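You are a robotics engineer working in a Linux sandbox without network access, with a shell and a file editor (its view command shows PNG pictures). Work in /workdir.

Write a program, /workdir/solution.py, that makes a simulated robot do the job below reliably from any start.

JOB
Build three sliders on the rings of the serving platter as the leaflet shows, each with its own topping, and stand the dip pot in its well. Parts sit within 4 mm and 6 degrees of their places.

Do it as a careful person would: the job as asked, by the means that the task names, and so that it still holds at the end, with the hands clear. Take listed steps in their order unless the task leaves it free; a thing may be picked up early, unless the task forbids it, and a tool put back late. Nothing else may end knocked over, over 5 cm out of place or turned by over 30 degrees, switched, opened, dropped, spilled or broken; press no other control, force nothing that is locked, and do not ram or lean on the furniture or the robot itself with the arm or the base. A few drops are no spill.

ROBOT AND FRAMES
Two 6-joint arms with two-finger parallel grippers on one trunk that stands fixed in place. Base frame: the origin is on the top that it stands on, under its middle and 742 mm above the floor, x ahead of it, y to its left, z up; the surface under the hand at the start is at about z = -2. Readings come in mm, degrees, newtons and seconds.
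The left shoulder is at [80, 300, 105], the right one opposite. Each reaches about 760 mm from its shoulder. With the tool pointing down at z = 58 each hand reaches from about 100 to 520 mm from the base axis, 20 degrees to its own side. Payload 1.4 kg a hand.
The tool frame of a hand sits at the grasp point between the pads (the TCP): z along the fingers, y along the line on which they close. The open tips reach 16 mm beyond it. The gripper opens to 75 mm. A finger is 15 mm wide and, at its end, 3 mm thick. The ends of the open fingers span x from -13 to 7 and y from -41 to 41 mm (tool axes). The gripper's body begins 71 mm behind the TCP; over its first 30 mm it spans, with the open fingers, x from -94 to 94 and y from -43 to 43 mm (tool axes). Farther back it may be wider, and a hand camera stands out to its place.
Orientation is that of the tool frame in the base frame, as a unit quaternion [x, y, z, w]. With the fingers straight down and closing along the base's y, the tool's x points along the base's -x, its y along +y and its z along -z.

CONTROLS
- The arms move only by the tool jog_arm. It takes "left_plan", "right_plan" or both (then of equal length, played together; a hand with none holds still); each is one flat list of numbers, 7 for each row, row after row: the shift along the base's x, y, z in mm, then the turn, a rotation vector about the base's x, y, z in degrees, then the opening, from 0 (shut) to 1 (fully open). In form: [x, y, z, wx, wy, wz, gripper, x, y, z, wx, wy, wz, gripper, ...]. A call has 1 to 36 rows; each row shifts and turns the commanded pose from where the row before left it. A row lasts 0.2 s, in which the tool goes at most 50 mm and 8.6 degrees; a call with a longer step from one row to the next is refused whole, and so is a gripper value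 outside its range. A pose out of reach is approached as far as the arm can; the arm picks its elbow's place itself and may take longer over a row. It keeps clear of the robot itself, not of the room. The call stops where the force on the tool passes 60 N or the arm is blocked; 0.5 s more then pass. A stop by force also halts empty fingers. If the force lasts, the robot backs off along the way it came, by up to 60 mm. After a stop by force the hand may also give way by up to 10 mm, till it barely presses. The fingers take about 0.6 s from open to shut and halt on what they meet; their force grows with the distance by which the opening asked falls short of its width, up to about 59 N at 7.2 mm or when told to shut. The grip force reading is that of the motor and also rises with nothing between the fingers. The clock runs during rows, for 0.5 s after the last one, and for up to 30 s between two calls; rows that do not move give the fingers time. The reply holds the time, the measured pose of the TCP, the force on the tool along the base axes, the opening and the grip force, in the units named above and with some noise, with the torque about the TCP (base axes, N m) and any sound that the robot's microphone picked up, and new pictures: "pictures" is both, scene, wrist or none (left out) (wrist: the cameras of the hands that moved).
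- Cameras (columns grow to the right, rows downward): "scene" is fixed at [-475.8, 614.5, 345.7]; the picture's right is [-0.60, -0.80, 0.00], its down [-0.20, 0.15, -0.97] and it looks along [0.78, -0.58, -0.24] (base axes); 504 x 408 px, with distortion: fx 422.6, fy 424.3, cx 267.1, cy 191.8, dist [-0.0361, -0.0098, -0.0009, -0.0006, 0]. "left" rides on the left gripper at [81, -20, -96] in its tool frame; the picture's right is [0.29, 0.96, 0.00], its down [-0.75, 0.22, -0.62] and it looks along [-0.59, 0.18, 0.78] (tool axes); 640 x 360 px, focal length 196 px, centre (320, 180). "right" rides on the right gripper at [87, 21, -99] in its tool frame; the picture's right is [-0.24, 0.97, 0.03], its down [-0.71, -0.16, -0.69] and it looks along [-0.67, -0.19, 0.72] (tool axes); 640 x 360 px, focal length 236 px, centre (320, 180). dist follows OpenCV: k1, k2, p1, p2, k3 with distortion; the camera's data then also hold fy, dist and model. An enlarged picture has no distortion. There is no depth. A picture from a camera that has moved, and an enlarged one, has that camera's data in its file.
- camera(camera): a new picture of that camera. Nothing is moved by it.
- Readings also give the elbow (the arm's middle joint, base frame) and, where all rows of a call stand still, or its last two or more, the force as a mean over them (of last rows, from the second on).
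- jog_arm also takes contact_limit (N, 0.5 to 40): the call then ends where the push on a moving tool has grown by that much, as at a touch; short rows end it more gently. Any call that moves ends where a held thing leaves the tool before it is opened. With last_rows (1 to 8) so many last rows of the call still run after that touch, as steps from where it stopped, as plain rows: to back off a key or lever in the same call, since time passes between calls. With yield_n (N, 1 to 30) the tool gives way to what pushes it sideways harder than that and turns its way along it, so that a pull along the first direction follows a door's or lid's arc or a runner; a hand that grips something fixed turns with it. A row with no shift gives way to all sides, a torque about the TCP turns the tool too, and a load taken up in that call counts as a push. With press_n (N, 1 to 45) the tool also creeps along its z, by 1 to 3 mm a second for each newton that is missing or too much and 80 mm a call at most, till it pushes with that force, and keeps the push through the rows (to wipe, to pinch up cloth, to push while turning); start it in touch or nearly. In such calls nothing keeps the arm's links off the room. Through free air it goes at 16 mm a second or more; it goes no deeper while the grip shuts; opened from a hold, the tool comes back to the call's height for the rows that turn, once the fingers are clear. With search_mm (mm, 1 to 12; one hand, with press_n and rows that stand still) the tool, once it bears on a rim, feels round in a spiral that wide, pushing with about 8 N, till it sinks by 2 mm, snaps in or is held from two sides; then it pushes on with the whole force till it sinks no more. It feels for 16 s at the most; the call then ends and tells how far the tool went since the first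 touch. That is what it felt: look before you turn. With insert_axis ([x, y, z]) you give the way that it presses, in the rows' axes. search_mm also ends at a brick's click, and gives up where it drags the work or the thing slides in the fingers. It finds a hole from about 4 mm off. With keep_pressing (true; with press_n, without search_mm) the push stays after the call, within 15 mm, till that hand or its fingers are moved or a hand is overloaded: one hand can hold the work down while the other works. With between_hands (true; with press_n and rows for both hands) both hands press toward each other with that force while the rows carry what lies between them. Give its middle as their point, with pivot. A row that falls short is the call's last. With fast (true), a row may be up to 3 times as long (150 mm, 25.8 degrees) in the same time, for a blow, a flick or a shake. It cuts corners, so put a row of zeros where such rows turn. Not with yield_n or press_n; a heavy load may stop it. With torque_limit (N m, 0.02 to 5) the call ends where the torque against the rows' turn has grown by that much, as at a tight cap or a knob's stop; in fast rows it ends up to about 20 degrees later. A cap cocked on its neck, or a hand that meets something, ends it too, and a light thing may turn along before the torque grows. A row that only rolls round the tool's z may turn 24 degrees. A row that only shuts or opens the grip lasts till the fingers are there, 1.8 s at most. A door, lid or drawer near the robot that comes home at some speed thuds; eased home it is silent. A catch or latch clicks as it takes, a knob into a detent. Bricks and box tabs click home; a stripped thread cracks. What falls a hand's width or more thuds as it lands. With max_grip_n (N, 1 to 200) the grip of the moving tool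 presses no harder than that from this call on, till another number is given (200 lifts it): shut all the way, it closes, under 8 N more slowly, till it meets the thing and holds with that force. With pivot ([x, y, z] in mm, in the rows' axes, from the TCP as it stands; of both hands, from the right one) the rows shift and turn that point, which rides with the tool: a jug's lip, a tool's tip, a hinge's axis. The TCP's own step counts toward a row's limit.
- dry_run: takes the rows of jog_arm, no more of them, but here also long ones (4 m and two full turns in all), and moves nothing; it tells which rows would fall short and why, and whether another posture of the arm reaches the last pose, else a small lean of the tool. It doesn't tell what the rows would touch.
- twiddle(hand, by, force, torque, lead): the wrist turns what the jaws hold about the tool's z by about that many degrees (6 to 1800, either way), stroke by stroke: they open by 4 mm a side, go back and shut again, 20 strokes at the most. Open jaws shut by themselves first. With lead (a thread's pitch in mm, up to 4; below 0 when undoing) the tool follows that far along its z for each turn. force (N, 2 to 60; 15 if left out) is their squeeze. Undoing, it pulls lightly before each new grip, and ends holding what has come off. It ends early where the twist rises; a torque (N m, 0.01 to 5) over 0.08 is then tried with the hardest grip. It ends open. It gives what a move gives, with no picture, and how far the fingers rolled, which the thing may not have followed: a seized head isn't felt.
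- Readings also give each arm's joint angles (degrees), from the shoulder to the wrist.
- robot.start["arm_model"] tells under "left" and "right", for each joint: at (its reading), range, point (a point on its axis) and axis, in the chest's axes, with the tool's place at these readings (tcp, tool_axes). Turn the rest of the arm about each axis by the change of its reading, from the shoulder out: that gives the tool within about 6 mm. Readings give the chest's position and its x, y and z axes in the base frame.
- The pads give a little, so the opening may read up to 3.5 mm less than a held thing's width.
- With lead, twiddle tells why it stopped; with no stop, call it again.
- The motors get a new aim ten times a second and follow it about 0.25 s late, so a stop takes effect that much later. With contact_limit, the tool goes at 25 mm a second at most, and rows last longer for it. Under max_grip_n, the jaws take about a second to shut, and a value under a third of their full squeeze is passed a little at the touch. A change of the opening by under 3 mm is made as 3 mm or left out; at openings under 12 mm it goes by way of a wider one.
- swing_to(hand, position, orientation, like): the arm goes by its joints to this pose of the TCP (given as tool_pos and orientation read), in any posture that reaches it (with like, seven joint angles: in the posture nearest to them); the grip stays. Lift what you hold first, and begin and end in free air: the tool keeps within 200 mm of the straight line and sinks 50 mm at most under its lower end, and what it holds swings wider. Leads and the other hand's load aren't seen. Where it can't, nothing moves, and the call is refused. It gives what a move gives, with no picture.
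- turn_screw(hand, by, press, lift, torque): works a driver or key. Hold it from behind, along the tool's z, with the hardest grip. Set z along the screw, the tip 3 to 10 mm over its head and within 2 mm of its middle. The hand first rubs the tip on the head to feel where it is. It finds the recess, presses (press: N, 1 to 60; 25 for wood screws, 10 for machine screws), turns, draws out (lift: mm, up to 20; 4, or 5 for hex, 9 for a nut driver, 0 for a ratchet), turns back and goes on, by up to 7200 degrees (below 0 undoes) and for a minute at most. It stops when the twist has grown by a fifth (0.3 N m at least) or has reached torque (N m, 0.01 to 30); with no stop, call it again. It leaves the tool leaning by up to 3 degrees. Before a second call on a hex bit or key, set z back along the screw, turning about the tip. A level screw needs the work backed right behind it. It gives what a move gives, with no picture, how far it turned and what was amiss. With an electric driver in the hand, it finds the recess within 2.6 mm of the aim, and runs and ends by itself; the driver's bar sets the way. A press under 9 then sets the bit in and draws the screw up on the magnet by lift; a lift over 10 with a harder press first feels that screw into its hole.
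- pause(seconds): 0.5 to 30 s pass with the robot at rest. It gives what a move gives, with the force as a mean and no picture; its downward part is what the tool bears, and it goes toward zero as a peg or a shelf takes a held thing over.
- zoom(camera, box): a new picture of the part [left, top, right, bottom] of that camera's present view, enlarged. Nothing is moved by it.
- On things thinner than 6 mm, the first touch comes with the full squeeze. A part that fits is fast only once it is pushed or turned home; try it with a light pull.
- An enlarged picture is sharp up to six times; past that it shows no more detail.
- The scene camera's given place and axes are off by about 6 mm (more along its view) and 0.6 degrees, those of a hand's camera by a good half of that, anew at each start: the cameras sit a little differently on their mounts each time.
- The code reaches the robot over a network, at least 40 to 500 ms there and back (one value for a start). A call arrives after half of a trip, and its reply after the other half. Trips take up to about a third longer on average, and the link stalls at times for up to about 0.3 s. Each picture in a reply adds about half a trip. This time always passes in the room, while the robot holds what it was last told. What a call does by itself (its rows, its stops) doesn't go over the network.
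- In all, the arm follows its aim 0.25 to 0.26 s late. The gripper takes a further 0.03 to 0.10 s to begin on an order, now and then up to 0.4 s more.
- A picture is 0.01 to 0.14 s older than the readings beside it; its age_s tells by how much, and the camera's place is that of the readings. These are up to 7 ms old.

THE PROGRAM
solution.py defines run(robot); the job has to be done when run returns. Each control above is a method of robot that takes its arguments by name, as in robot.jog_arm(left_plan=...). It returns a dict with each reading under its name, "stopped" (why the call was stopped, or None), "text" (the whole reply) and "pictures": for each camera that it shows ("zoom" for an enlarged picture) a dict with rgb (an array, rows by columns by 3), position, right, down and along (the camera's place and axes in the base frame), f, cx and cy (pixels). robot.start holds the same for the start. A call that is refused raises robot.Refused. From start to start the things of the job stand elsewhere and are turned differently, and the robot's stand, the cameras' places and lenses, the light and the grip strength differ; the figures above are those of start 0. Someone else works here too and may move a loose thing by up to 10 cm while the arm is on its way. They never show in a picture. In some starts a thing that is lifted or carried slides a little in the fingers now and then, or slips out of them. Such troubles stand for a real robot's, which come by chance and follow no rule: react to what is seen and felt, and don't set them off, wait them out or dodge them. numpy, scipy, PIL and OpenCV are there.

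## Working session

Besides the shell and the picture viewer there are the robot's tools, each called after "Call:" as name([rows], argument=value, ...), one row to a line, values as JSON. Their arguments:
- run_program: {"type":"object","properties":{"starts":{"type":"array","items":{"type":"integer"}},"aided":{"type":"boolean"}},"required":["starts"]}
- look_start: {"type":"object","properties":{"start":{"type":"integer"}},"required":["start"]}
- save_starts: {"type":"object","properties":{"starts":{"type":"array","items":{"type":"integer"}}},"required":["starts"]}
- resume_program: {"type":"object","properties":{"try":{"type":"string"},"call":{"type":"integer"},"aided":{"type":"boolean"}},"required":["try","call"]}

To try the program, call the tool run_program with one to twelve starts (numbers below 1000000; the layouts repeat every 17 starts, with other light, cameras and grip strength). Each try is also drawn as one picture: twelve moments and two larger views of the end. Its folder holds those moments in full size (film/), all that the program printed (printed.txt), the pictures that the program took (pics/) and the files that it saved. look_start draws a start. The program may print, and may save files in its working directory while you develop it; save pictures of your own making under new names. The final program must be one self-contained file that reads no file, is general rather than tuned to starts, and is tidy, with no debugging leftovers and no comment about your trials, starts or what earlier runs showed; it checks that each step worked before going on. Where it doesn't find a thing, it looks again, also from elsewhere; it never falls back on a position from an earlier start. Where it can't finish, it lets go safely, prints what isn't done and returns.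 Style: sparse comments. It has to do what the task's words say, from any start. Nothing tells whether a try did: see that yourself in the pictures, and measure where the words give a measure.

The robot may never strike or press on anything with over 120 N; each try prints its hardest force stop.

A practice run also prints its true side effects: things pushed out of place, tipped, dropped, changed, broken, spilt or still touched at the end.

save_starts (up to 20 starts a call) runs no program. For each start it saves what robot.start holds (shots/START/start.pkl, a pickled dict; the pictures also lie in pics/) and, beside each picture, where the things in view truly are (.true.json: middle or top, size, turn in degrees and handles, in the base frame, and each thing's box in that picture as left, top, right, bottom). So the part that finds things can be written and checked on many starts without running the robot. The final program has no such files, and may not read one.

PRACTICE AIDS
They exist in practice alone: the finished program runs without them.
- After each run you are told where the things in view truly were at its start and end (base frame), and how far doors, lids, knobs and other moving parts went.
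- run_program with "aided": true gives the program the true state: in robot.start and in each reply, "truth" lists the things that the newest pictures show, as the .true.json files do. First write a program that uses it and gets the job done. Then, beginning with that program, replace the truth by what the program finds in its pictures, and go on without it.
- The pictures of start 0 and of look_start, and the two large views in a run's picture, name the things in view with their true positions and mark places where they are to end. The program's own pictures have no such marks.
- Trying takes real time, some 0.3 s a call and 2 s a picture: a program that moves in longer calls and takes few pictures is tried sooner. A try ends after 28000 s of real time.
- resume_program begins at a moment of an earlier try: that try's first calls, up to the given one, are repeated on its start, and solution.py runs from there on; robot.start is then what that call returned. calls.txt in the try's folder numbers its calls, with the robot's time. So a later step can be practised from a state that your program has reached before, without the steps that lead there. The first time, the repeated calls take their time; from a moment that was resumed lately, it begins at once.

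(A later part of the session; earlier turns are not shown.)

```bash
cd /workdir && cp -r dev/src dev/src_bak3 && cat dev/mk.sh && wc -l dev/src/* && cat dev/src/a_head.py dev/src/b_vision.py
```

```text
#!/bin/sh
# mk.sh -> solution.py with debug lines and logger; mk.sh final -> clean file
cd /workdir
if [ "$1" = final ]; then cat dev/src/*.py | grep -v '#D$' > solution.py; else cat dev/src/*.py dev/logger.py > solution.py; fi
python3 -c "import ast;ast.parse(open('solution.py').read())"
  120 dev/src/a_head.py
  243 dev/src/b_vision.py
  100 dev/src/c_arm.py
  355 dev/src/d_scene.py
  132 dev/src/e_plan.py
  411 dev/src/f_job.py
 1361 total
"""Build three sliders on the serving platter and stand the dip pot in its well.

The hand cameras fit the outlines of the parts and the platter. All fits go into one
adjustment that finds the things, their common size and the errors of the arms together.
"""
from copy import copy
from itertools import combinations, product
from types import SimpleNamespace

import cv2
import numpy as np
from numpy.linalg import inv, norm, solve
from scipy.ndimage import gaussian_filter1d
from scipy.optimize import least_squares, linear_sum_assignment
from scipy.spatial.transform import Rotation

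DEG = np.pi / 180
UP = np.array([0., 0., 1.])
DOWN = np.diag([-1., 1., -1.])

# Shapes in mm at nominal size, as (radius, height) from the foot up.
PROFILE = {
    'dip pot': [(21.5, 0), (23, 2), (26, 35), (25.2, 36)],
    'bottom bun': [(26.5, 0), (28.5, 2.5), (29, 6), (29, 14.5), (28.3, 16)],
    'patty': [(25, 0), (27.1, 2), (27.6, 5), (27.6, 9), (27.1, 12), (25, 14)],
    'tomato': [(24.8, 0), (25.8, 2), (25.8, 8), (24.8, 10)],
    'onion': [(23.8, 0), (24.8, 2), (24.8, 8), (23.8, 10)],
    'pineapple': [(26.5, 0), (27.2, 1.5), (27.2, 9.5), (26.5, 11)],
    'top bun': [(27.5, 0), (29, 3), (29, 9), (27.5, 14.5), (24, 19.5), (19, 23.5), (12, 26.5), (4, 28)],
}
KINDS = list(PROFILE)
HEIGHT = {kind: shape[-1][1] for kind, shape in PROFILE.items()}
RADIUS = {kind: max(shape)[0] for kind, shape in PROFILE.items()}
RIM = {'dip pot': (23.8, 35.3), 'bottom bun': (29, 14.4), 'tomato': (25.2, 10), 'onion': (22.6, 10),
       'pineapple': (26.5, 11)}
SAUCE = (23.2, 29)
TRAY, TRAY_FLOOR, TRAY_RIM = np.array([162.5, 132.5, 0.]), 3.8, 12.

# Mean and spread of each kind's appearance().
LOOKS = {
    'dip pot': ([3.75, 1.05, 0.31, -1.85, -1.8], [0.35, 0.25, 0.25, 0.7, 0.45]),
    'bottom bun': ([5.0, 0.23, 0.44, -2.3, -2.0], [0.25, 0.1, 0.12, 0.3, 0.3]),
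    'patty': ([4.1, 0.64, 0.44, -1.5, -1.6], [0.3, 0.12, 0.2, 0.3, 0.3]),
    'tomato': ([4.45, 1.27, 0.51, -1.45, -1.45], [0.25, 0.23, 0.42, 0.25, 0.3]),
    'onion': ([5.0, 0.23, 0.02, -2.2, -1.95], [0.25, 0.1, 0.1, 0.45, 0.55]),
    'pineapple': ([4.9, 0.25, 1.15, -1.9, -0.65], [0.25, 0.11, 0.25, 0.3, 0.3]),
    'top bun': ([4.47, 0.55, 0.52, -0.85, -1.2], [0.25, 0.15, 0.15, 0.3, 0.3]),
}

# The platter's frame lies in the middle of its top.
BOARD, BOARD_HEIGHT = np.array([149.5, 79.5, 0.]), 18.
RINGS, RING_RADIUS = np.array([[-97., -32, 0], [0, -32, 0], [97, -32, 0]]), 33.
WELL, WELL_RADIUS, WELL_DEPTH = np.array([48.4, 44, 0]), 24., 6.5

# The leaflet: the pot first, then these layers, each listed from the ring farthest from the well.
LAYERS = [['bottom bun'] * 3, ['patty'] * 3, ['tomato', 'onion', 'pineapple'], ['top bun'] * 3]
STEPS = [('dip pot', WELL - WELL_DEPTH * UP)] + [
    (layer[ring], RINGS[ring] + sum(HEIGHT[below[ring]] for below in LAYERS[:n]) * UP)
    for n, layer in enumerate(LAYERS) for ring in range(3)]
KIT = [kind for kind, _ in STEPS]

# Sections of a finger in the tool frame: z, least x, greatest x, thickness.
FINGER = [(16, -7, 4.3, 2.6), (-8, -27, 3.3, 8), (-20, -38, 5, 13), (-40, -70, 8, 20), (-50, -95, 9, 23),
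          (-62, -95, 9, 25)]
PAD, TIPS = 0.7, np.array([0., 0., 16.])


def rot(v):
    return cv2.Rodrigues(np.array(v, float))[0]


def rotvec(R):
    return cv2.Rodrigues(np.array(R, float))[0][:, 0]


def skew(v):
    return np.array([[0, -v[2], v[1]], [v[2], 0, -v[0]], [-v[1], v[0], 0]])


def lever(v):
    """Maps a small shift and turn at one point to those at a point v away."""
    M = np.eye(6)
    M[:3, 3:] = -skew(v)
    return M


def twice(R):
    M = np.zeros((6, 6))
    M[:3, :3] = M[3:, 3:] = R
    return M


def lean(axis):
    """The least rotation that takes the vertical to this axis."""
    v = np.cross(UP, axis)
    return rot(v / (norm(v) + 1e-12) * np.arctan2(norm(v), axis[2]))


def apart(a, b):
    return norm(a[..., :2] - b[..., :2], axis=-1)


def circle(radius, z, n):
    a = (np.arange(n) + 0.5) * 2 * np.pi / n
    e = np.column_stack([np.cos(a), np.sin(a), 0 * a])
    return e * radius + z * UP, np.cross(UP, e)


def finger(width, side):
    return np.array([[[x, side * (width / 2 + PAD + y), z] for x, y in ((a, 0), (b, 0), (b, t), (a, t))]
                     for z, a, b, t in FINGER])


CLOUD = {kind: np.vstack([circle(r, z, 72)[0] for r, z in shape]) for kind, shape in PROFILE.items()}


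class Unfinished(Exception):
    pass


class View:
    """A hand camera's picture, with the camera's pose and a map of what hides what."""

    def __init__(self, picture):
        self.image = picture['rgb'].astype(np.float32)
        self.f, self.centre = picture['f'], np.array([picture['cx'], picture['cy']]) - 0.5
        self.p = np.array(picture['position'], float)
        self.R = rot(rotvec(np.column_stack([picture['right'], picture['down'], picture['along']])))
        self.cover = np.zeros(self.image.shape[:2], np.uint8)

    def project(self, X):
        d = (X - self.p) @ self.R
        return self.centre + self.f * d[..., :2] / np.maximum(d[..., 2:], 5.)

    def sample(self, u, image=None):
        u = np.float32(u)
        return cv2.remap(self.image if image is None else image, u[..., 0], u[..., 1], cv2.INTER_LINEAR,
                         borderMode=cv2.BORDER_REPLICATE)

    def sees(self, u, rank=200):
        u = np.float32(u)
        return cv2.remap(self.cover, u[..., 0], u[..., 1], cv2.INTER_NEAREST,
                         borderValue=255).reshape(u.shape[:-1]) <= rank

    def hide(self, X, rank):
        if ((X - self.p) @ self.R[:, 2]).min() > 10:
            hull = cv2.convexHull(np.int32(np.rint(self.project(X))))
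            cv2.fillConvexPoly(self.cover, hull, rank)
            cv2.polylines(self.cover, [hull], True, rank, int(self.f / 70))


def tones(rgb):
    v = np.log(rgb + 12)
    return np.stack([np.log(rgb.mean(-1) + 12), v[..., 0] - v[..., 1], v[..., 1] - v[..., 2]], -1)


def directions(rgb, faint):
    """Per pixel, the direction of its edge as a doubled angle, near unit length where the edge is not faint."""
    smooth = cv2.GaussianBlur(tones(rgb), (0, 0), 1) * np.float32([1, 2.5, 2.5])
    gx, gy = cv2.Sobel(smooth, -1, 1, 0) / 8, cv2.Sobel(smooth, -1, 0, 1) / 8
    a, b = (gx * gx - gy * gy).sum(-1), (2 * gx * gy).sum(-1)
    return np.dstack([a, b]) / (np.hypot(a, b) + faint ** 2)[..., None]


def circles(view, z, centre, half, radii, least):
    """Centres of round outlines on a level plane, best first."""
    cell = 2.
    t = np.arange(-half, half + 1, cell)
    X = np.stack(np.broadcast_arrays(centre[0] + t[None], centre[1] + t[:, None], z), -1)
    u = view.project(X)
    free = np.float32(view.sees(u))
    a, b = directions(view.sample(u), 0.03).transpose(2, 0, 1) * free
    n = int(max(radii) / cell) + 4
    y, x = np.mgrid[-n:n + 1, -n:n + 1] * cell
    angle, best = 2 * np.arctan2(y, x), 0
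    for radius in radii:
        k = np.exp(-0.5 * ((np.hypot(x, y) - radius) / 1.6) ** 2)
        k /= k.sum()
        score = cv2.filter2D(a, -1, k * np.cos(angle)) + cv2.filter2D(b, -1, k * np.sin(angle))
        best = np.maximum(best, score / np.maximum(cv2.filter2D(free, -1, k), 0.75))
    peaks = (best >= cv2.dilate(best, np.ones((19, 19)))) & (best > least)
    return X[peaks][np.argsort(-best[peaks])]


def outline(view, kind, p, R, size):
    """Points, tangents and types of the edges that a thing shows, in its own frame."""
    eye = solve(R, view.p - p) / size
    if kind == 'ring':
        edges = [(*circle(RING_RADIUS, 0, 48), 'line')]
    elif kind == 'platter':
        P, T = circle(1, 0, 48)
        edges = [(c + RING_RADIUS * P, T, 'line') for c in RINGS] + [(WELL + WELL_RADIUS * P, T, 'wood')]
        corners = BOARD * [[-1, -1, 0], [1, -1, 0], [1, 1, 0], [-1, 1, 0]]
        for a, b in zip(corners, np.roll(corners, -1, 0)):
            t = np.linspace(0.04, 0.96, int(norm(b - a) / 12))[:, None]
            edges.append((a + t * (b - a), (b - a) / 300 + 0 * t, 'wood'))
    else:
        P = CLOUD[kind]
        u = view.project(p + size * P @ R.T)
        hull = cv2.convexHull(np.float32(u), returnPoints=False)[:, 0]
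        hull = np.r_[hull, hull[0]]
        way = np.r_[0, np.cumsum(norm(np.diff(u[hull], axis=0), axis=1))]
        t = (np.arange(72) / 72 + [[-0.006], [0], [0.006]]) % 1 * way[-1]
        before, here, after = np.stack([np.interp(t, way, P[hull, k]) for k in range(3)], -1)
        edges = [(here, (after - before) / 2, 'step' if kind == 'dip pot' else 'colour')]
        if kind in RIM:
            radius, z = RIM[kind]
            Q, T = circle(radius, z, 64)
            shown = (Q[:, :2] @ eye[:2] > radius * (radius + 0.25 * norm(eye))) | (kind == 'onion')
            if kind == 'dip pot':
                drop = (eye[2] - SAUCE[1]) / max(eye[2] - z, 1)
                shown = norm((eye + (Q - eye) * drop)[:, :2], axis=1) < SAUCE[0]
                S = circle(*SAUCE, 64)[0]
                inside = norm((eye + (S - eye) / drop)[:, :2], axis=1) < radius
                edges.append((S[inside], T[inside], 'colour'))
            edges.append((Q[shown], T[shown], 'step'))
    return (np.vstack([e[0] for e in edges]), np.vstack([e[1] for e in edges]),
            np.concatenate([np.full(len(e[0]), e[2]) for e in edges]))


def edge_strength(view, u, normal, types, step, count, width):
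    """Edge strength across an outline, plain and as a share between 0 and 1."""
    at = u[:, None] + (np.arange(-count - 8, count + 9) * step[:, None])[..., None] * normal[:, None]
    side = (normal[:, ::-1] * [1, -1] * width[:, None])[:, None]
    strip = np.mean([view.sample(at + k * side) for k in (-1, -0.5, 0, 0.5, 1)], 0)
    mean = gaussian_filter1d(strip, 3, axis=1) + 12
    level = norm(mean, axis=2)
    change = 4 * gaussian_filter1d(strip, 1.6, axis=1, order=1)
    grey = (change * mean).sum(2) / level
    # Shadows change brightness alone, so food is outlined mostly by its change of hue.
    hue = np.maximum((change ** 2).sum(2) - grey ** 2, 0)
    edge = np.sqrt(9 * hue + (np.where(types == 'colour', 0.3, 1)[:, None] * grey) ** 2)
    light = gaussian_filter1d(strip.sum(2), 2, axis=1)
    flanks = np.roll(light, 8, 1), np.roll(light, -8, 1)
    ridge = (light - sum(flanks) / 2) * (light - np.maximum(*flanks) > 0.5 * abs(flanks[0] - flanks[1]))
    plain = np.where((types == 'line')[:, None], ridge, edge)
    return plain[:, 8:-8], (plain ** 2 / (plain ** 2 + (0.25 * level) ** 2))[:, 8:-8]


def fit(view, kind, p, R, size, reach=4., tilt=1.5, rank=200, keep_height=False):
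    """Moves a thing's outline onto the edges near it. Gives None if too little of it is in view."""
    p0, R0 = p, R
    axes, depth = lean(p - view.p), reach
    if keep_height:
        axes[:, :2], depth = np.eye(3, 2), 2.5
    prior = np.eye(6) / (tilt * DEG) ** 2
    prior[:3, :3] = inv(axes * np.array([reach, reach, 1.4 * depth]) ** 2 @ axes.T)
    prior[3:, 3:] += 1e6 * np.outer(R[:, 2], R[:, 2]) * (kind != 'platter')
    for stage, tolerance in enumerate([reach] + [3.] * (2 if tilt > 5 else 0) + [1.2 if keep_height else 2., 1.2, 0.8]):
        P, T, types = outline(view, kind, p, R, size)
        X, T = p + size * P @ R.T, T @ R.T
        u, d = view.project(X), (X - view.p) @ view.R
        n = (view.project(X + T) - view.project(X - T))[:, ::-1] * [1, -1]
        n /= norm(n, axis=1)[:, None] + 1e-9
        shown = view.sees(u + 2.5 * n, rank) & view.sees(u - 2.5 * n, rank) & (d[:, 2] > 30)
        if shown.sum() < 20:
            return None
        X, u, d, n, types = X[shown], u[shown], d[shown], n[shown], types[shown]
        g = np.column_stack([n, -(n * d[:, :2]).sum(1) / d[:, 2]]) * (view.f / d[:, 2:]) @ view.R.T
        px = norm(g, axis=1)
        step, count, rows = np.maximum(0.3 * px, 0.5), int(5 * tolerance + 4), np.arange(len(u))
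        plain, share = edge_strength(view, u, n, types, step, count, 1.2 * px)
        if stage == 0:
            t = np.linspace(-reach, reach, 2 * int(reach) + 1)
            shifts = np.stack(np.meshgrid(t, t, np.linspace(-depth, depth, 7)), -1).reshape(-1, 3) @ axes.T
            k = np.clip(np.rint(shifts @ g.T / step).astype(int) + count, 0, 2 * count)
            p = p + shifts[np.argmax(share[rows, k].mean(1) - 0.02 * (shifts @ prior[:3, :3] * shifts).sum(1))]
            continue
        offset = np.arange(-count, count + 1) * step[:, None]
        limit = tolerance * np.maximum(px, 1.2)
        share[:, 1:-1] *= (plain[:, 1:-1] > plain[:, :-2]) & (plain[:, 1:-1] >= plain[:, 2:])
        k = 1 + (share * np.exp(-0.5 * (offset / limit[:, None] / 1.5) ** 2))[:, 1:-1].argmax(1)
        a, b, c = plain[rows, k - 1], plain[rows, k], plain[rows, k + 1]
        found = offset[rows, k] + step * np.clip(0.5 * (a - c) / np.minimum(a - 2 * b + c, -1e-9), -1, 1)
        weight = share[rows, k] * np.where(types == 'wood', 0.15, 1) / (0.4 ** 2 + (0.35 * px) ** 2)
        J = np.hstack([g, np.cross(X - p, g)])
        pull, x = prior @ np.r_[p - p0, rotvec(R @ inv(R0))], np.zeros(6)
        for _ in range(5):
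            w = weight / (1 + ((found - J @ x) / limit / 0.7) ** 2) ** 2
            information = J.T @ (w[:, None] * J)
            x = solve(information + prior, J.T @ (w * found) - pull)
        p, R = p + x[:3], rot(x[3:]) @ R
    on_edge = (abs(found - J @ x) < 1.3 * limit) & (share[rows, k] > 0.2)
    return SimpleNamespace(kind=kind, p=p, R=R, size=size, information=information, shown=shown.mean(),
                           match=on_edge.mean(), evidence=share[rows, k] @ on_edge, points=u + found[:, None] * n, on_edge=on_edge)


def appearance(view, found, rank=200):
    """Brightness, two hues, and the contrast of the light and dark specks on a part's top."""
    radii = np.arange(3, 20, 2.)
    z = {'dip pot': 32 + 0 * radii, 'top bun': 28 - radii ** 2 / 85}.get(found.kind, HEIGHT[found.kind] + 0 * radii)
    P = np.vstack([circle(r, h, int(3 * r))[0] for r, h in zip(radii, z)])
    u = view.project(found.p + found.size * P @ found.R.T)
    u = u[view.sees(u, rank)]
    if len(u) < 120:
        return None
    T = tones(view.sample(u[None])[0])
    dark, middle, light = np.percentile(T[:, 0], [7, 50, 93])
    return np.r_[np.median(T, 0), np.log(light - middle + 0.03), np.log(middle - dark + 0.03)]


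def likeness(view, found, rank=200):
    """Between 0 and 1: how well outline and colours agree with the kind that was fitted."""
    if found is None:
        return 0.
    shape = np.clip((found.match - 0.4) / 0.45, 0, 1)
    if found.kind == 'platter':
        return shape

    def band(radius, z):
        u = view.project(found.p + found.size * circle(radius, z, 48)[0] @ found.R.T)
        return np.median(tones(view.sample(u[None])[0]), 0)

    if found.kind == 'ring':
        return shape * (norm(band(18, 0) - band(41, 0)) < 0.4)
    if found.kind == 'dip pot':
        shape *= np.clip((band(8, 32)[1] - band(25, 33)[1]) / 0.45, 0.1, 1)
    seen = appearance(view, found, rank)
    if seen is None:
        return 0.
    mean, spread = LOOKS[found.kind]
    return shape / (1 + (np.sum(((seen - mean) / spread) ** 2) / 16) ** 2)


def confirmed(view, found, rank=200):
    """Whether a thing is where it was expected. Unlike likeness(), this puts up with shadow and glare."""
    if found is None or found.match < 0.55:
        return False
    if found.kind == 'platter' or (found.match > 0.85 and found.shown > 0.6):
        return True
    seen = appearance(view, found, rank)
    mean, spread = LOOKS[found.kind]
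    return seen is not None and norm(((seen - mean) / spread)[1:3]) < 4


def fingertips(views, width):
    """How far the camera sits from its stated place, from the open tips in views given in the tool frame."""
    view, edges = views[0], np.mean([directions(view.image, 0.05) for view in views], 0)
    tips, seen, scores = [], [], []
    for side in (-1, 1):
        X = finger(width, side)[:2].reshape(-1, 3)
        u = view.project(X)
        hull = cv2.convexHull(np.float32(u), returnPoints=False)[:, 0]
        points, expected = [], []
        for a, b in zip(hull, np.roll(hull, -1)):
            if min(a, b) < 4:
                d = u[b] - u[a]
                count, angle = 16 if max(a, b) > 3 else int(norm(d) / 2) + 1, 2 * np.arctan2(-d[0], d[1])
                points += [u[a] + (i + 0.5) / count * d for i in range(count)]
                expected += [(np.cos(angle), np.sin(angle))] * count
        best = np.zeros(2)
        for t in (np.arange(-40., 41), np.linspace(-1, 1, 17)):
            shifts = best + np.stack(np.meshgrid(t, t), -1).reshape(-1, 2)
            score = (view.sample(np.array(points) + shifts[:, None], edges) * expected).sum(2).mean(1)
            best = shifts[score.argmax()]
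        tips.append(X[:4].mean(0))
        seen.append(view.project(tips[-1]) + best)
        scores.append(score.max())
    result = least_squares(lambda d: (view.project(np.array(tips) - d) - seen).ravel(), np.zeros(3))
    print('      tip residual', result.fun, np.round(scores, 2).tolist())  #D
    return result.x, min(scores) * (abs(result.fun).max() < 5 and norm(result.x) < 22)
```

```bash
cd /workdir && cat dev/src/c_arm.py dev/src/d_scene.py
```

```text
class Arm:
    """Kinematics of one arm, its latest readings, and the errors that separate them from the truth."""

    # Expected errors: joint zeros, joint gains, sag with reach, base shift and turn, tool shift and turn.
    SPREAD = np.r_[np.array([.7, .9, .7, 2.5, 2.5, 2.5, .15, .3, .3, .3, .5, .15, .3, .3]) * DEG,
                   9, 7, 4, np.array([.6, .9, .3]) * DEG, 1, 1, 1, np.full(3, .4 * DEG)]

    def __init__(self, name, start):
        model, chest, real = start['arm_model'][name], np.array(start['chest position']), [0, 1, 3, 4, 5, 6]
        self.name, self.side = name, 1 if name == 'left' else -1
        self.limits = ((np.array(model['range']) - np.array(model['at'])[:, None]) * DEG)[real]
        self.points = np.array(model['point'])[real] + chest
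        self.axes = np.array([a / norm(a) for a in np.array(model['axis'])[real]])
        self.tcp, self.tool = model['tcp'] + chest, rot(rotvec(np.array(model['tool_axes']).T))
        self.base = self.points[0] * [1, 1, 0]
        self.wrist = self.points[5] + self.axes[5] * ((self.points[4] - self.points[5]) @ self.axes[5])
        self.errors, self.slack = np.zeros(len(self.SPREAD)), np.zeros(6)
        self.opening, self.held, self.last_view = 75., None, None
        self.read(start)
        view = View(start['pictures'][name])
        self.stated_eye, self.eye_axes = (view.p - self.p) @ self.R, self.R.T @ view.R
        self.eye = self.stated_eye

    def read(self, reply):
        self.p = np.array(reply[self.name + '_tool_pos'], float)
        self.R = Rotation.from_quat(reply[self.name + '_orientation']).as_matrix()
        self.width = reply[self.name + '_grip_width']

    def joints(self, p, R):
        """Joint angles, counted from those at the start, and how many degrees they stay within their limits."""
        turn = R @ self.tool.T
        wrist, rest = p + turn @ (self.wrist - self.tcp) - self.base, self.wrist - self.base
        swing = np.arctan2(wrist[1], wrist[0]) - np.arctan2(rest[1], rest[0])
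        back, across = rot(-swing * UP), self.axes[1]
        plane = np.cross(across, UP) - 1j * UP
        roll_axis = back @ turn @ self.axes[5]
        yaw = np.arcsin(self.axes[5] @ across) - np.arcsin(np.clip(roll_axis @ across, -1, 1))
        pitch = np.angle((roll_axis @ plane) / (self.axes[5] @ plane))
        roll = rotvec((rot(pitch * across) @ rot(yaw * self.axes[4])).T @ back @ turn) @ self.axes[5]
        upper, fore, hand = np.diff([*self.points[1:4], self.wrist], axis=0) @ plane
        span = (back @ wrist + self.base - self.points[1]) @ plane - hand * np.exp(1j * pitch)
        cosine = (abs(span) ** 2 - abs(upper) ** 2 - abs(fore) ** 2) / (2 * abs(upper * fore))
        bend = np.arccos(np.clip(cosine, -1, 1))
        elbow = bend - np.angle(fore / upper)
        shoulder = np.angle(span / (upper + fore * np.exp(1j * elbow)))
        q = np.array([swing * self.axes[0, 2], shoulder, elbow, pitch - shoulder - elbow, yaw, roll])
        return q, min(*(q - self.limits[:, 0]), *(self.limits[:, 1] - q), bend - 22 * DEG) / DEG

    def locate(self, q, slack):
        """The hand's true pose at these joint angles, and how it depends on the errors."""
        e = self.errors
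        blend = np.hstack([np.eye(6), np.diag(q), q[1] * np.eye(6)[:, 2:4]])
        R = rot(e[17:20])
        t = self.base + e[14:17] - R @ self.base
        points, axes = [], []
        for point, axis, angle in zip(self.points, self.axes, q + blend @ e[:14]):
            points.append(R @ point + t)
            axes.append(R @ axis)
            R = R @ rot(angle * axis)
            t = points[-1] - R @ point
        p, R = R @ (self.tcp + self.tool @ e[20:23]) + t, R @ self.tool @ rot(e[23:26])
        by_joint = np.vstack([np.cross(axes, p - points).T, np.transpose(axes)])
        return p + slack[:3], rot(slack[3:]) @ R, np.hstack([by_joint @ blend, lever(p - self.base), twice(R)])

    def pose(self):
        return self.locate(self.joints(self.p, self.R)[0], self.slack)[:2]

    def reading_for(self, p, R):
        """What the arm reads when the hand truly is at this pose, and the joints' margin there."""
        read_p, read_R = p, R
        for _ in range(4):
            q, margin = self.joints(read_p, read_R)
            true_p, true_R, _ = self.locate(q, self.slack)
            read_p, read_R = read_p + p - true_p, R @ true_R.T @ read_R
        return read_p, read_R, margin

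    def reading_within_reach(self, p, R):
        """The reading for this pose, with the fingers leaning outward as far as the joints need it."""
        axis = rot(self.bearing(p) * DEG * UP) @ [0, -DEG, 0]
        readings = (self.reading_for(p, rot(tilt * axis) @ R) for tilt in range(0, 25, 2))
        return next((reading for reading in readings if reading[2] > 1), self.reading_for(p, R))[:2]

    def nudge(self, shift):
        """A row that shifts the hand and leaves the wrist joints, which have the most play, as they are."""
        J = self.locate(self.joints(self.p, self.R)[0], self.slack)[2][:, :3]
        return np.r_[shift, J[3:] @ solve(J[:3], shift) / DEG]

    def bearing(self, p):
        return np.arctan2(p[1] - self.base[1], p[0] - self.base[0]) / DEG

    def station(self, outward, reach, z, tilt=0):
        bearing = self.side * outward
        return self.base + rot(bearing * DEG * UP) @ [reach, 0, z], attitude(bearing, tilt)


def attitude(yaw, tilt):
    """Fingers down, closing level, their tips leaning by tilt toward the direction yaw."""
    return rot(yaw * DEG * UP) @ rot([0, -tilt * DEG, 0]) @ DOWN


class Thing:
    """A part, by the middle of its foot, or the platter. Its height is rest @ (table, tray floor, size)."""

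    def __init__(self, kind, p, R, rest):
        self.kind, self.p, self.R, self.rest = kind, p, R, rest


ON_TABLE, ON_TRAY = np.array([1., 0., 0.]), np.array([1., 1., 0.])


def on_platter(height=0.):
    return np.array([1., 0., BOARD_HEIGHT + height])


class Scene:
    """What the cameras have seen, and the estimate that explains it best."""

    # Table height, tray floor, common size; then for each kind its own size and the bias of its edges in pixels.
    USUAL = np.r_[-4, TRAY_FLOOR, 1, np.zeros(2 * len(KINDS))]
    SPREAD = np.r_[8, 0.3, 0.06, [0.01, 0.3] * len(KINDS)]

    def __init__(self, arms):
        self.arms, self.views, self.parts, self.platter, self.trays = arms, [], [], None, []
        self.common = self.USUAL.copy()

    @property
    def size(self):
        return self.common[2]

    def level(self, rest):
        return rest @ self.common[:3]

    def spot(self, point):
        return self.platter.p + self.size * self.platter.R @ point

    def top(self, part):
        return (part.p + self.size * CLOUD[part.kind] @ part.R.T)[:, 2].max()

    def covered(self, part):
        return any(apart(other.p, part.p) < 25 and other.p[2] > part.p[2] + 4 for other in self.parts)

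    def add(self, arm, picture):
        view = View(picture)
        R = view.R @ arm.eye_axes.T
        view.q = arm.joints(view.p - R @ arm.stated_eye, R)[0]
        view.arm, view.width, view.slack, view.seen = arm, arm.width, np.zeros(6), {}
        if arm.last_view:
            view.slack, view.seen, arm.last_view.seen = arm.last_view.slack, arm.last_view.seen, {}
        self.aim(view)
        self.mask(view)
        self.views.append(view)
        arm.last_view = view
        return view

    @staticmethod
    def aim(view):
        view.hand_p, view.hand_R, by_errors = view.arm.locate(view.q, view.slack)
        view.p, view.R = view.hand_p + view.hand_R @ view.arm.eye, view.hand_R @ view.arm.eye_axes
        return by_errors

    def mask(self, view):
        view.cover[:] = 0
        order = sorted(self.parts, key=lambda t: t.p[2] - apart(t.p, view.p))
        view.rank = {part: i + 1 for i, part in enumerate(order)}
        for part in order:
            view.hide(part.p + self.size * CLOUD[part.kind] @ part.R.T, view.rank[part])
        held = view.arm.held
        if held:
            view.hide(view.hand_p + (held.p + self.size * CLOUD[held.part.kind] @ held.R.T) @ view.hand_R.T, 200)
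        for sections in (finger(view.width, -1), finger(view.width, 1)):
            for pair in zip(sections, sections[1:]):
                view.hide(view.hand_p + np.vstack(pair) @ view.hand_R.T, 255)

    @staticmethod
    def sighting(view, found):
        """A fit in the camera's frame, with the errors that averaging over edge points does not remove."""
        d = (found.p - view.p) @ view.R
        information = twice(view.R.T) @ found.information @ twice(view.R)
        if found.kind == 'platter':
            noise, depth = np.diag([0.1] * 3 + [0.002] * 3) ** 2, 0.002
        else:
            noise, depth = np.diag([0.25 + 0.3 * norm(d) / view.f] * 3 + [0.03] * 3) ** 2, 0.008
            axis = found.R[:, 2] @ view.R
            noise[3:, 3:] += 100 * np.outer(axis, axis)
        noise[:3, :3] += depth ** 2 * np.outer(d, d)
        return SimpleNamespace(kind=found.kind, d=d / found.size, R=view.R.T @ found.R, shown=found.shown, f=view.f,
                               weight=solve(np.eye(6) + information @ noise, information))

    def sighted(self, view, sighting):
        """The pose that one sighting gives, and how its place depends on the common values."""
        factor = np.zeros(len(self.common))
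        factor[2] = 1
        if sighting.kind in KINDS:
            i = 3 + 2 * KINDS.index(sighting.kind)
            factor[i:i + 2] = 1, sighting.d[2] / sighting.f / RADIUS[sighting.kind]
        ray = view.R @ sighting.d
        return view.p + ray * (factor @ self.common), view.R @ sighting.R, np.outer(ray, factor)

    def adjust(self, rounds=2):
        """Robust least squares over the common values, the arms' errors, the things and each view's slack."""
        views = [view for view in self.views if view.seen]
        things = list(dict.fromkeys(thing for view in views for thing in view.seen))
        ends = np.cumsum([0, len(self.common)] + [len(Arm.SPREAD)] * 2 + [6] * len(things))
        index = {key: slice(a, b) for key, a, b in zip([self, *self.arms, *things], ends, ends[1:])}
        n, stiff = ends[-1], np.repeat([0.5, 0.2 * DEG], 3) ** -2
        for _ in range(rounds):
            H, b, slacks = np.zeros((n, n)), np.zeros(n), []
            prior = np.r_[self.SPREAD, Arm.SPREAD, Arm.SPREAD] ** -2
            H[np.diag_indices(n)] = np.r_[prior, np.tile([1e-4] * 3 + [1.] * 3, len(things))]
            b[:len(prior)] = -prior * np.concatenate([self.common - self.USUAL] + [a.errors for a in self.arms])
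            for thing in things:
                if thing.rest is not None:
                    i = index[thing].start
                    columns = [0, 1, 2, i + 2, i + 3, i + 4]
                    J = np.hstack([np.outer([-1, 0, 0], thing.rest), np.eye(3)])
                    w = np.array([0.15, 0.001, 0.001]) ** -2
                    H[np.ix_(columns, columns)] += J.T * w @ J
                    b[columns] -= J.T * w @ [thing.p[2] - self.level(thing.rest), -thing.R[1, 2], thing.R[0, 2]]
            for view in views:
                by_errors = self.aim(view)
                columns = np.r_[(index[self], index[view.arm], *(index[thing] for thing in view.seen))]
                m, own = len(columns), np.eye(6 * len(view.seen))
                rows, weighted, misses = [], [], []
                for k, (thing, sighting) in enumerate(view.seen.items()):
                    p, R, by_common = self.sighted(view, sighting)
                    turn = rotvec(R @ thing.R.T) if thing.kind == 'platter' else skew(thing.R[:, 2]) @ R[:, 2]
                    miss, by_hand = np.concatenate([p - thing.p, turn]), lever(p - view.hand_p)
                    rows.append(np.hstack([np.vstack([by_common, 0 * by_common]), by_hand @ by_errors,
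                                           -own[6 * k:6 * k + 6], by_hand]))
                    weighted.append(sighting.weight @ rows[-1] / (1 + miss @ sighting.weight @ miss / 20))
                    misses.append(miss)
                A, c = np.vstack(rows).T @ np.vstack(weighted), -np.concatenate(misses) @ np.vstack(weighted)
                slack = solve(A[m:, m:] + np.diag(stiff), np.column_stack([A[m:, :m], c[m:] - stiff * view.slack]))
                H[np.ix_(columns, columns)] += A[:m, :m] - A[:m, m:] @ slack[:, :m]
                b[columns] += c[:m] - A[:m, m:] @ slack[:, m]
                slacks.append((columns, slack))
            x = solve(H, b)
            self.common += x[index[self]]
            for arm in self.arms:
                arm.errors += x[index[arm]]
            for thing in things:
                thing.p, thing.R = thing.p + x[index[thing]][:3], rot(x[index[thing]][3:]) @ thing.R
            for view, (columns, slack) in zip(views, slacks):
                view.slack = view.slack + slack[:, -1] - slack[:, :-1] @ x[columns]
        for view in self.views:
            self.aim(view)

    def detect(self, view, kinds, z, tilt=3.):
        """Things of these kinds that stand at about height z: the best fit and the likeness to each kind."""
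        centre = view.p + view.R[:, 2] * 150
        spots = list(circles(view, z + 14, centre, 300, np.arange(21, 39, 1.5), 0.42)[:20])
        if 'dip pot' in kinds:
            spots += list(circles(view, z + 35, centre, 300, np.arange(20, 30, 1.5), 0.42)[:20])
        detections = []
        for spot in spots:
            fits, scores = {}, {}
            for kind in kinds if spot[2] < z + 20 else ['dip pot']:
                foot = z + (BOARD_HEIGHT - TRAY_FLOOR) * (kind == 'ring')
                height = foot + {'ring': 0, 'dip pot': 34, 'bottom bun': 14, 'top bun': 12}.get(kind, 8)
                p = view.p + (spot - view.p) * (view.p[2] - height) / (view.p[2] - spot[2])
                guess = SimpleNamespace(kind=kind, p=np.r_[p[:2], foot], R=np.eye(3), size=self.size, match=1)
                if likeness(view, guess) > 0.02:
                    found = fit(view, kind, guess.p, guess.R, self.size, 12., tilt)
                    if found and found.shown > 0.55 and abs(found.p[2] - foot) < 0.15 * norm(p - view.p):
                        fits[kind], scores[kind] = found, likeness(view, found)
            if scores and max(scores.values()) > 0.25:
                detections.append((fits[max(scores, key=scores.get)], scores))
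        detections.sort(key=lambda d: -max(d[1].values()) * d[0].match)
        return [d for i, d in enumerate(detections) if all(apart(d[0].p, e[0].p) > 35 for e in detections[:i])]

    def take_stock(self):
        """Builds the map from all views so far. Gives the names of what is still missing."""
        self.parts, self.platter, entries = [], None, []
        for view in self.views:
            self.mask(view)
            if not hasattr(view, 'detections'):
                view.detections = [(self.sighting(view, found), scores)
                                   for found, scores in self.detect(view, KINDS + ['ring'], self.level(ON_TRAY))]
            entries += [(view, *detection) for detection in view.detections]
        entries.sort(key=lambda e: norm(e[1].d) / max(e[2].values()))
        for gate in (0, 18, 25, 30, 30):
            votes = {}
            for view in self.views:
                view.seen = {}
            for view, sighting, scores in entries:
                rest = on_platter() if sighting.kind == 'ring' else ON_TRAY
                ray = view.R @ sighting.d
                p = view.p + ray * ((self.level(rest) - view.p[2]) / ray[2] if gate else self.size)
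                thing = min(votes, key=lambda t: apart(t.p, p), default=None)
                if thing is None or apart(thing.p, p) >= gate:
                    thing = Thing(sighting.kind, p, np.eye(3), rest)
                    votes[thing] = dict.fromkeys(KINDS + ['ring'], 0.)
                if thing.kind == sighting.kind:
                    view.seen[thing] = sighting
                for kind, score in scores.items():
                    votes[thing][kind] += score ** 2 * min(1, (260 / norm(sighting.d)) ** 2)
            self.adjust(5)
        rings = [t for t in votes if max(votes[t], key=votes[t].get) == 'ring']
        others = [t for t in votes if t not in rings]
        table = np.array([[votes[t][kind] for kind in KIT] for t in others]).reshape(-1, len(KIT))
        missing = list(KIT)
        for i, j in zip(*linear_sum_assignment(table, maximize=True)):
            if table[i, j] > max(0.6, 0.4 * table[i].max()):
                self.parts.append(Thing(KIT[j], others[i].p, np.eye(3), ON_TRAY))
                missing.remove(KIT[j])
        self.platter = self.find_platter([ring.p for ring in rings], self.views)
        for _ in range(2):
            for view in self.views:
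                self.mask(view)
                view.seen = {}
                self.track(view, self.landmarks())
            self.adjust(4)
        return missing + ['platter'] * (self.platter is None)

    def find_platter(self, rings, views):
        guesses = []
        for (a, b), (i, j) in product(combinations(rings, 2), product(range(3), repeat=2)):
            if i != j and abs(apart(a, b) / apart(RINGS[i], RINGS[j]) / self.size - 1) < 0.1:
                d = (b - a) * np.sign(j - i)
                R = rot(np.arctan2(d[1], d[0]) * UP)
                p = (a + b - self.size * R @ (RINGS[i] + RINGS[j])) / 2
                if all(apart(p, guess.p) > 20 for guess in guesses):
                    guesses.append(Thing('platter', np.r_[p[:2], self.level(on_platter())], R, on_platter()))
        evidence = {}
        for guess in guesses:
            fits = [fit(view, 'platter', guess.p, guess.R, self.size, 8.) for view in views]
            if any(found and found.match > 0.65 and found.shown > 0.4 for found in fits):
                evidence[guess] = sum(found.evidence for found in fits if found)
        print('platter evidence', np.round(sorted(evidence.values())))  #D
        return max(evidence, key=evidence.get, default=None)

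    def find_trays(self):
        """The rims round the parts on either side of the platter, as middle, axes and half size."""
        for side in (-1, 1):
            P = np.array([part.p for part in self.parts if side * (part.p[1] - self.platter.p[1]) > 0])
            if not len(P):
                continue
            middle, t = np.r_[P.mean(0)[:2], self.common[0] + TRAY_RIM - 1], np.arange(-260, 261, 2.)
            X = middle + np.stack(np.broadcast_arrays(t[None], t[:, None], 0), -1)
            edges, total = 0, 1e-3
            for view in self.views:
                u = view.project(X)
                weight = view.sees(u, 0) * ((X - view.p) @ view.R[:, 2] > 50) * (250 / norm(X - view.p, axis=2)) ** 4
                edges, total = edges + directions(view.sample(u), 0.03) @ [1, 1j] * weight, total + weight
            best = 0, None
            for angle in np.arange(180) * DEG:
                R, aligned = rot(angle * UP), np.real(edges / total * np.exp(-2j * angle))
                turned = cv2.warpAffine(aligned, cv2.getRotationMatrix2D((130, 130), angle / DEG, 1), aligned.shape)
                low, high = ((P - middle) @ R).min(0) - 20, ((P - middle) @ R).max(0) + 20
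                lines = [gaussian_filter1d(image[(t > low[k]) & (t < high[k])].mean(0), 1.5)
                         for k, image in ((1, turned), (0, -turned.T))]
                for half in np.outer(np.arange(0.88, 1.1, 0.01), TRAY):
                    scores = np.array([(np.interp(t - h, t, line) + np.interp(t + h, t, line)) * (t - h < a) * (t + h > b)
                                       for line, h, a, b in zip(lines, half, low, high)])
                    if scores.max(1).sum() > best[0]:
                        best = scores.max(1).sum(), (middle + R[:, :2] @ t[scores.argmax(1)], R, half)
            print('tray', round(best[0], 2), best[1][0], best[1][2] * 2, rotvec(best[1][1])[2] / DEG)  #D
            if best[0] > 1.5:
                self.trays.append(best[1])

    def track(self, view, things):
        """Fits things of the map in a view. Gives those that should be in plain sight and are not."""
        absent = []
        for thing in things:
            distance, rank = norm(thing.p - view.p), view.rank.get(thing, 0)
            view.seen.pop(thing, None)
            if distance > 400:
                continue
            stacked = thing.kind not in ('platter', 'dip pot') and thing.rest is not None and thing.rest[2] > 0
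            tilt = 0.3 if stacked else 1.5 if thing.rest is ON_TRAY or thing is self.platter else 8
            found = fit(view, thing.kind, thing.p, thing.R, self.size, 8., tilt, rank, stacked)
            if found and (found.shown > 0.45 or thing is self.platter):
                if confirmed(view, found, rank):
                    view.seen[thing] = self.sighting(view, found)
                elif distance < 280 and (found.match < 0.4 if thing is self.platter else found.shown > 0.6):
                    absent.append(thing)
        return absent

    def landmarks(self):
        """What is followed from view to view. Layers of a stack look too much alike from the side."""
        parts = [part for part in self.parts if part.rest is ON_TRAY and not self.covered(part)]
        return parts + [self.platter] * bool(self.platter)

    def forget(self, thing):
        """The thing has moved: its earlier sightings go on serving the arms' calibration only."""
        former = copy(thing)
        for view in self.views:
            if thing in view.seen:
                view.seen[former] = view.seen.pop(thing)

    def missing(self):
        kinds = list(KIT)
        for part in self.parts + [arm.held.part for arm in self.arms if arm.held]:
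            kinds.remove(part.kind)
        return kinds

    def update(self, view, things):
        """Takes a new view in, following things that have shifted. Gives those that are gone."""
        absent = self.track(view, things)
        self.adjust()
        for thing in [thing for thing in things if thing in view.seen and view.seen[thing].shown > 0.6]:
            p = self.sighted(view, view.seen[thing])[0]
            distance = norm(p - view.p)
            if norm(np.cross(p - thing.p, p - view.p)) > (1 + distance / 100) * distance:
                print('   shifted', thing.kind, p - thing.p, round(distance))  #D
                sighting = view.seen.pop(thing)
                if distance < 260:
                    self.forget(thing)
                    view.seen[thing], thing.p = sighting, p
                self.adjust()
        view.arm.slack = view.slack
        return absent

    def outside(self, X):
        """How far points are outside the platter's footprint."""
        return (abs((X - self.platter.p) @ self.platter.R) - self.size * BOARD)[..., :2].max(-1)

    def find_rest(self, view, part):
        """Takes a stray part to lie flat on what is under it, unless the view fits clearly better with a lean."""
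        on_tray = any((abs((part.p - middle) @ R) - half)[:2].max() < 0 for middle, R, half in self.trays)
        rest = on_platter() if self.outside(part.p) < 0 else ON_TRAY if on_tray else ON_TABLE
        if under := [HEIGHT[other.kind] for other in self.parts if other is not part and apart(other.p, part.p) < 22]:
            rest = rest + sum(under) * UP
        p, rank = np.r_[part.p[:2], self.level(rest)], view.rank[part]
        flat = fit(view, part.kind, p, np.eye(3), self.size, 14., 0.3, rank, True)
        free = fit(view, part.kind, part.p, part.R, self.size, 8., 10., rank)
        print('   rest', rest, flat and (round(flat.match, 2), flat.p - p), free and (round(free.match, 2), free.p - p, free.R[:2, 2] / DEG))  #D
        if flat and free and flat.match > max(0.8, free.match - 0.08) and abs(flat.p[2] - p[2]) < 3.5:
            self.forget(part)
            part.p, part.R, part.rest = flat.p, np.eye(3), rest

    def explained(self, view, found):
        """Whether a fit is only a known part mistaken for another, or lies where it would be hidden."""
        middle = found.p + HEIGHT[found.kind] / 2 * found.R[:, 2]
        for part in self.parts:
            top = self.top(part)
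            heights = np.array([(part.p[2] + top) / 2, top, middle[2]])
            misses = apart(view.p + np.outer(heights - view.p[2], middle - view.p) / (middle[2] - view.p[2]), part.p)
            if (part.kind == found.kind and misses[0] < 14) or (middle[2] < top + 2 and any(misses < [22, 22, 35])):
                return True
        floor = on_platter() if self.outside(found.p) < -15 else ON_TABLE
        return found.p[2] < self.level(floor) - 11

    def discover(self, view, kinds):
        """A part of one of these kinds that is not on the map, at whatever height it lies."""
        best, part = 0.6, None
        highest = max([self.top(p) for p in self.parts if p.kind != 'dip pot'] + [self.level(on_platter())])
        for z in np.arange(self.level(ON_TRAY), highest + 10, 16):
            for found, scores in self.detect(view, KINDS, z, 10.):
                score = scores[found.kind] * (0.5 + found.match / 2) * (found.kind in kinds)
                if score > best and found.p[2] < highest + 15 and not self.explained(view, found):
                    best, part = score, Thing(found.kind, found.p, found.R, None)
        return part
```

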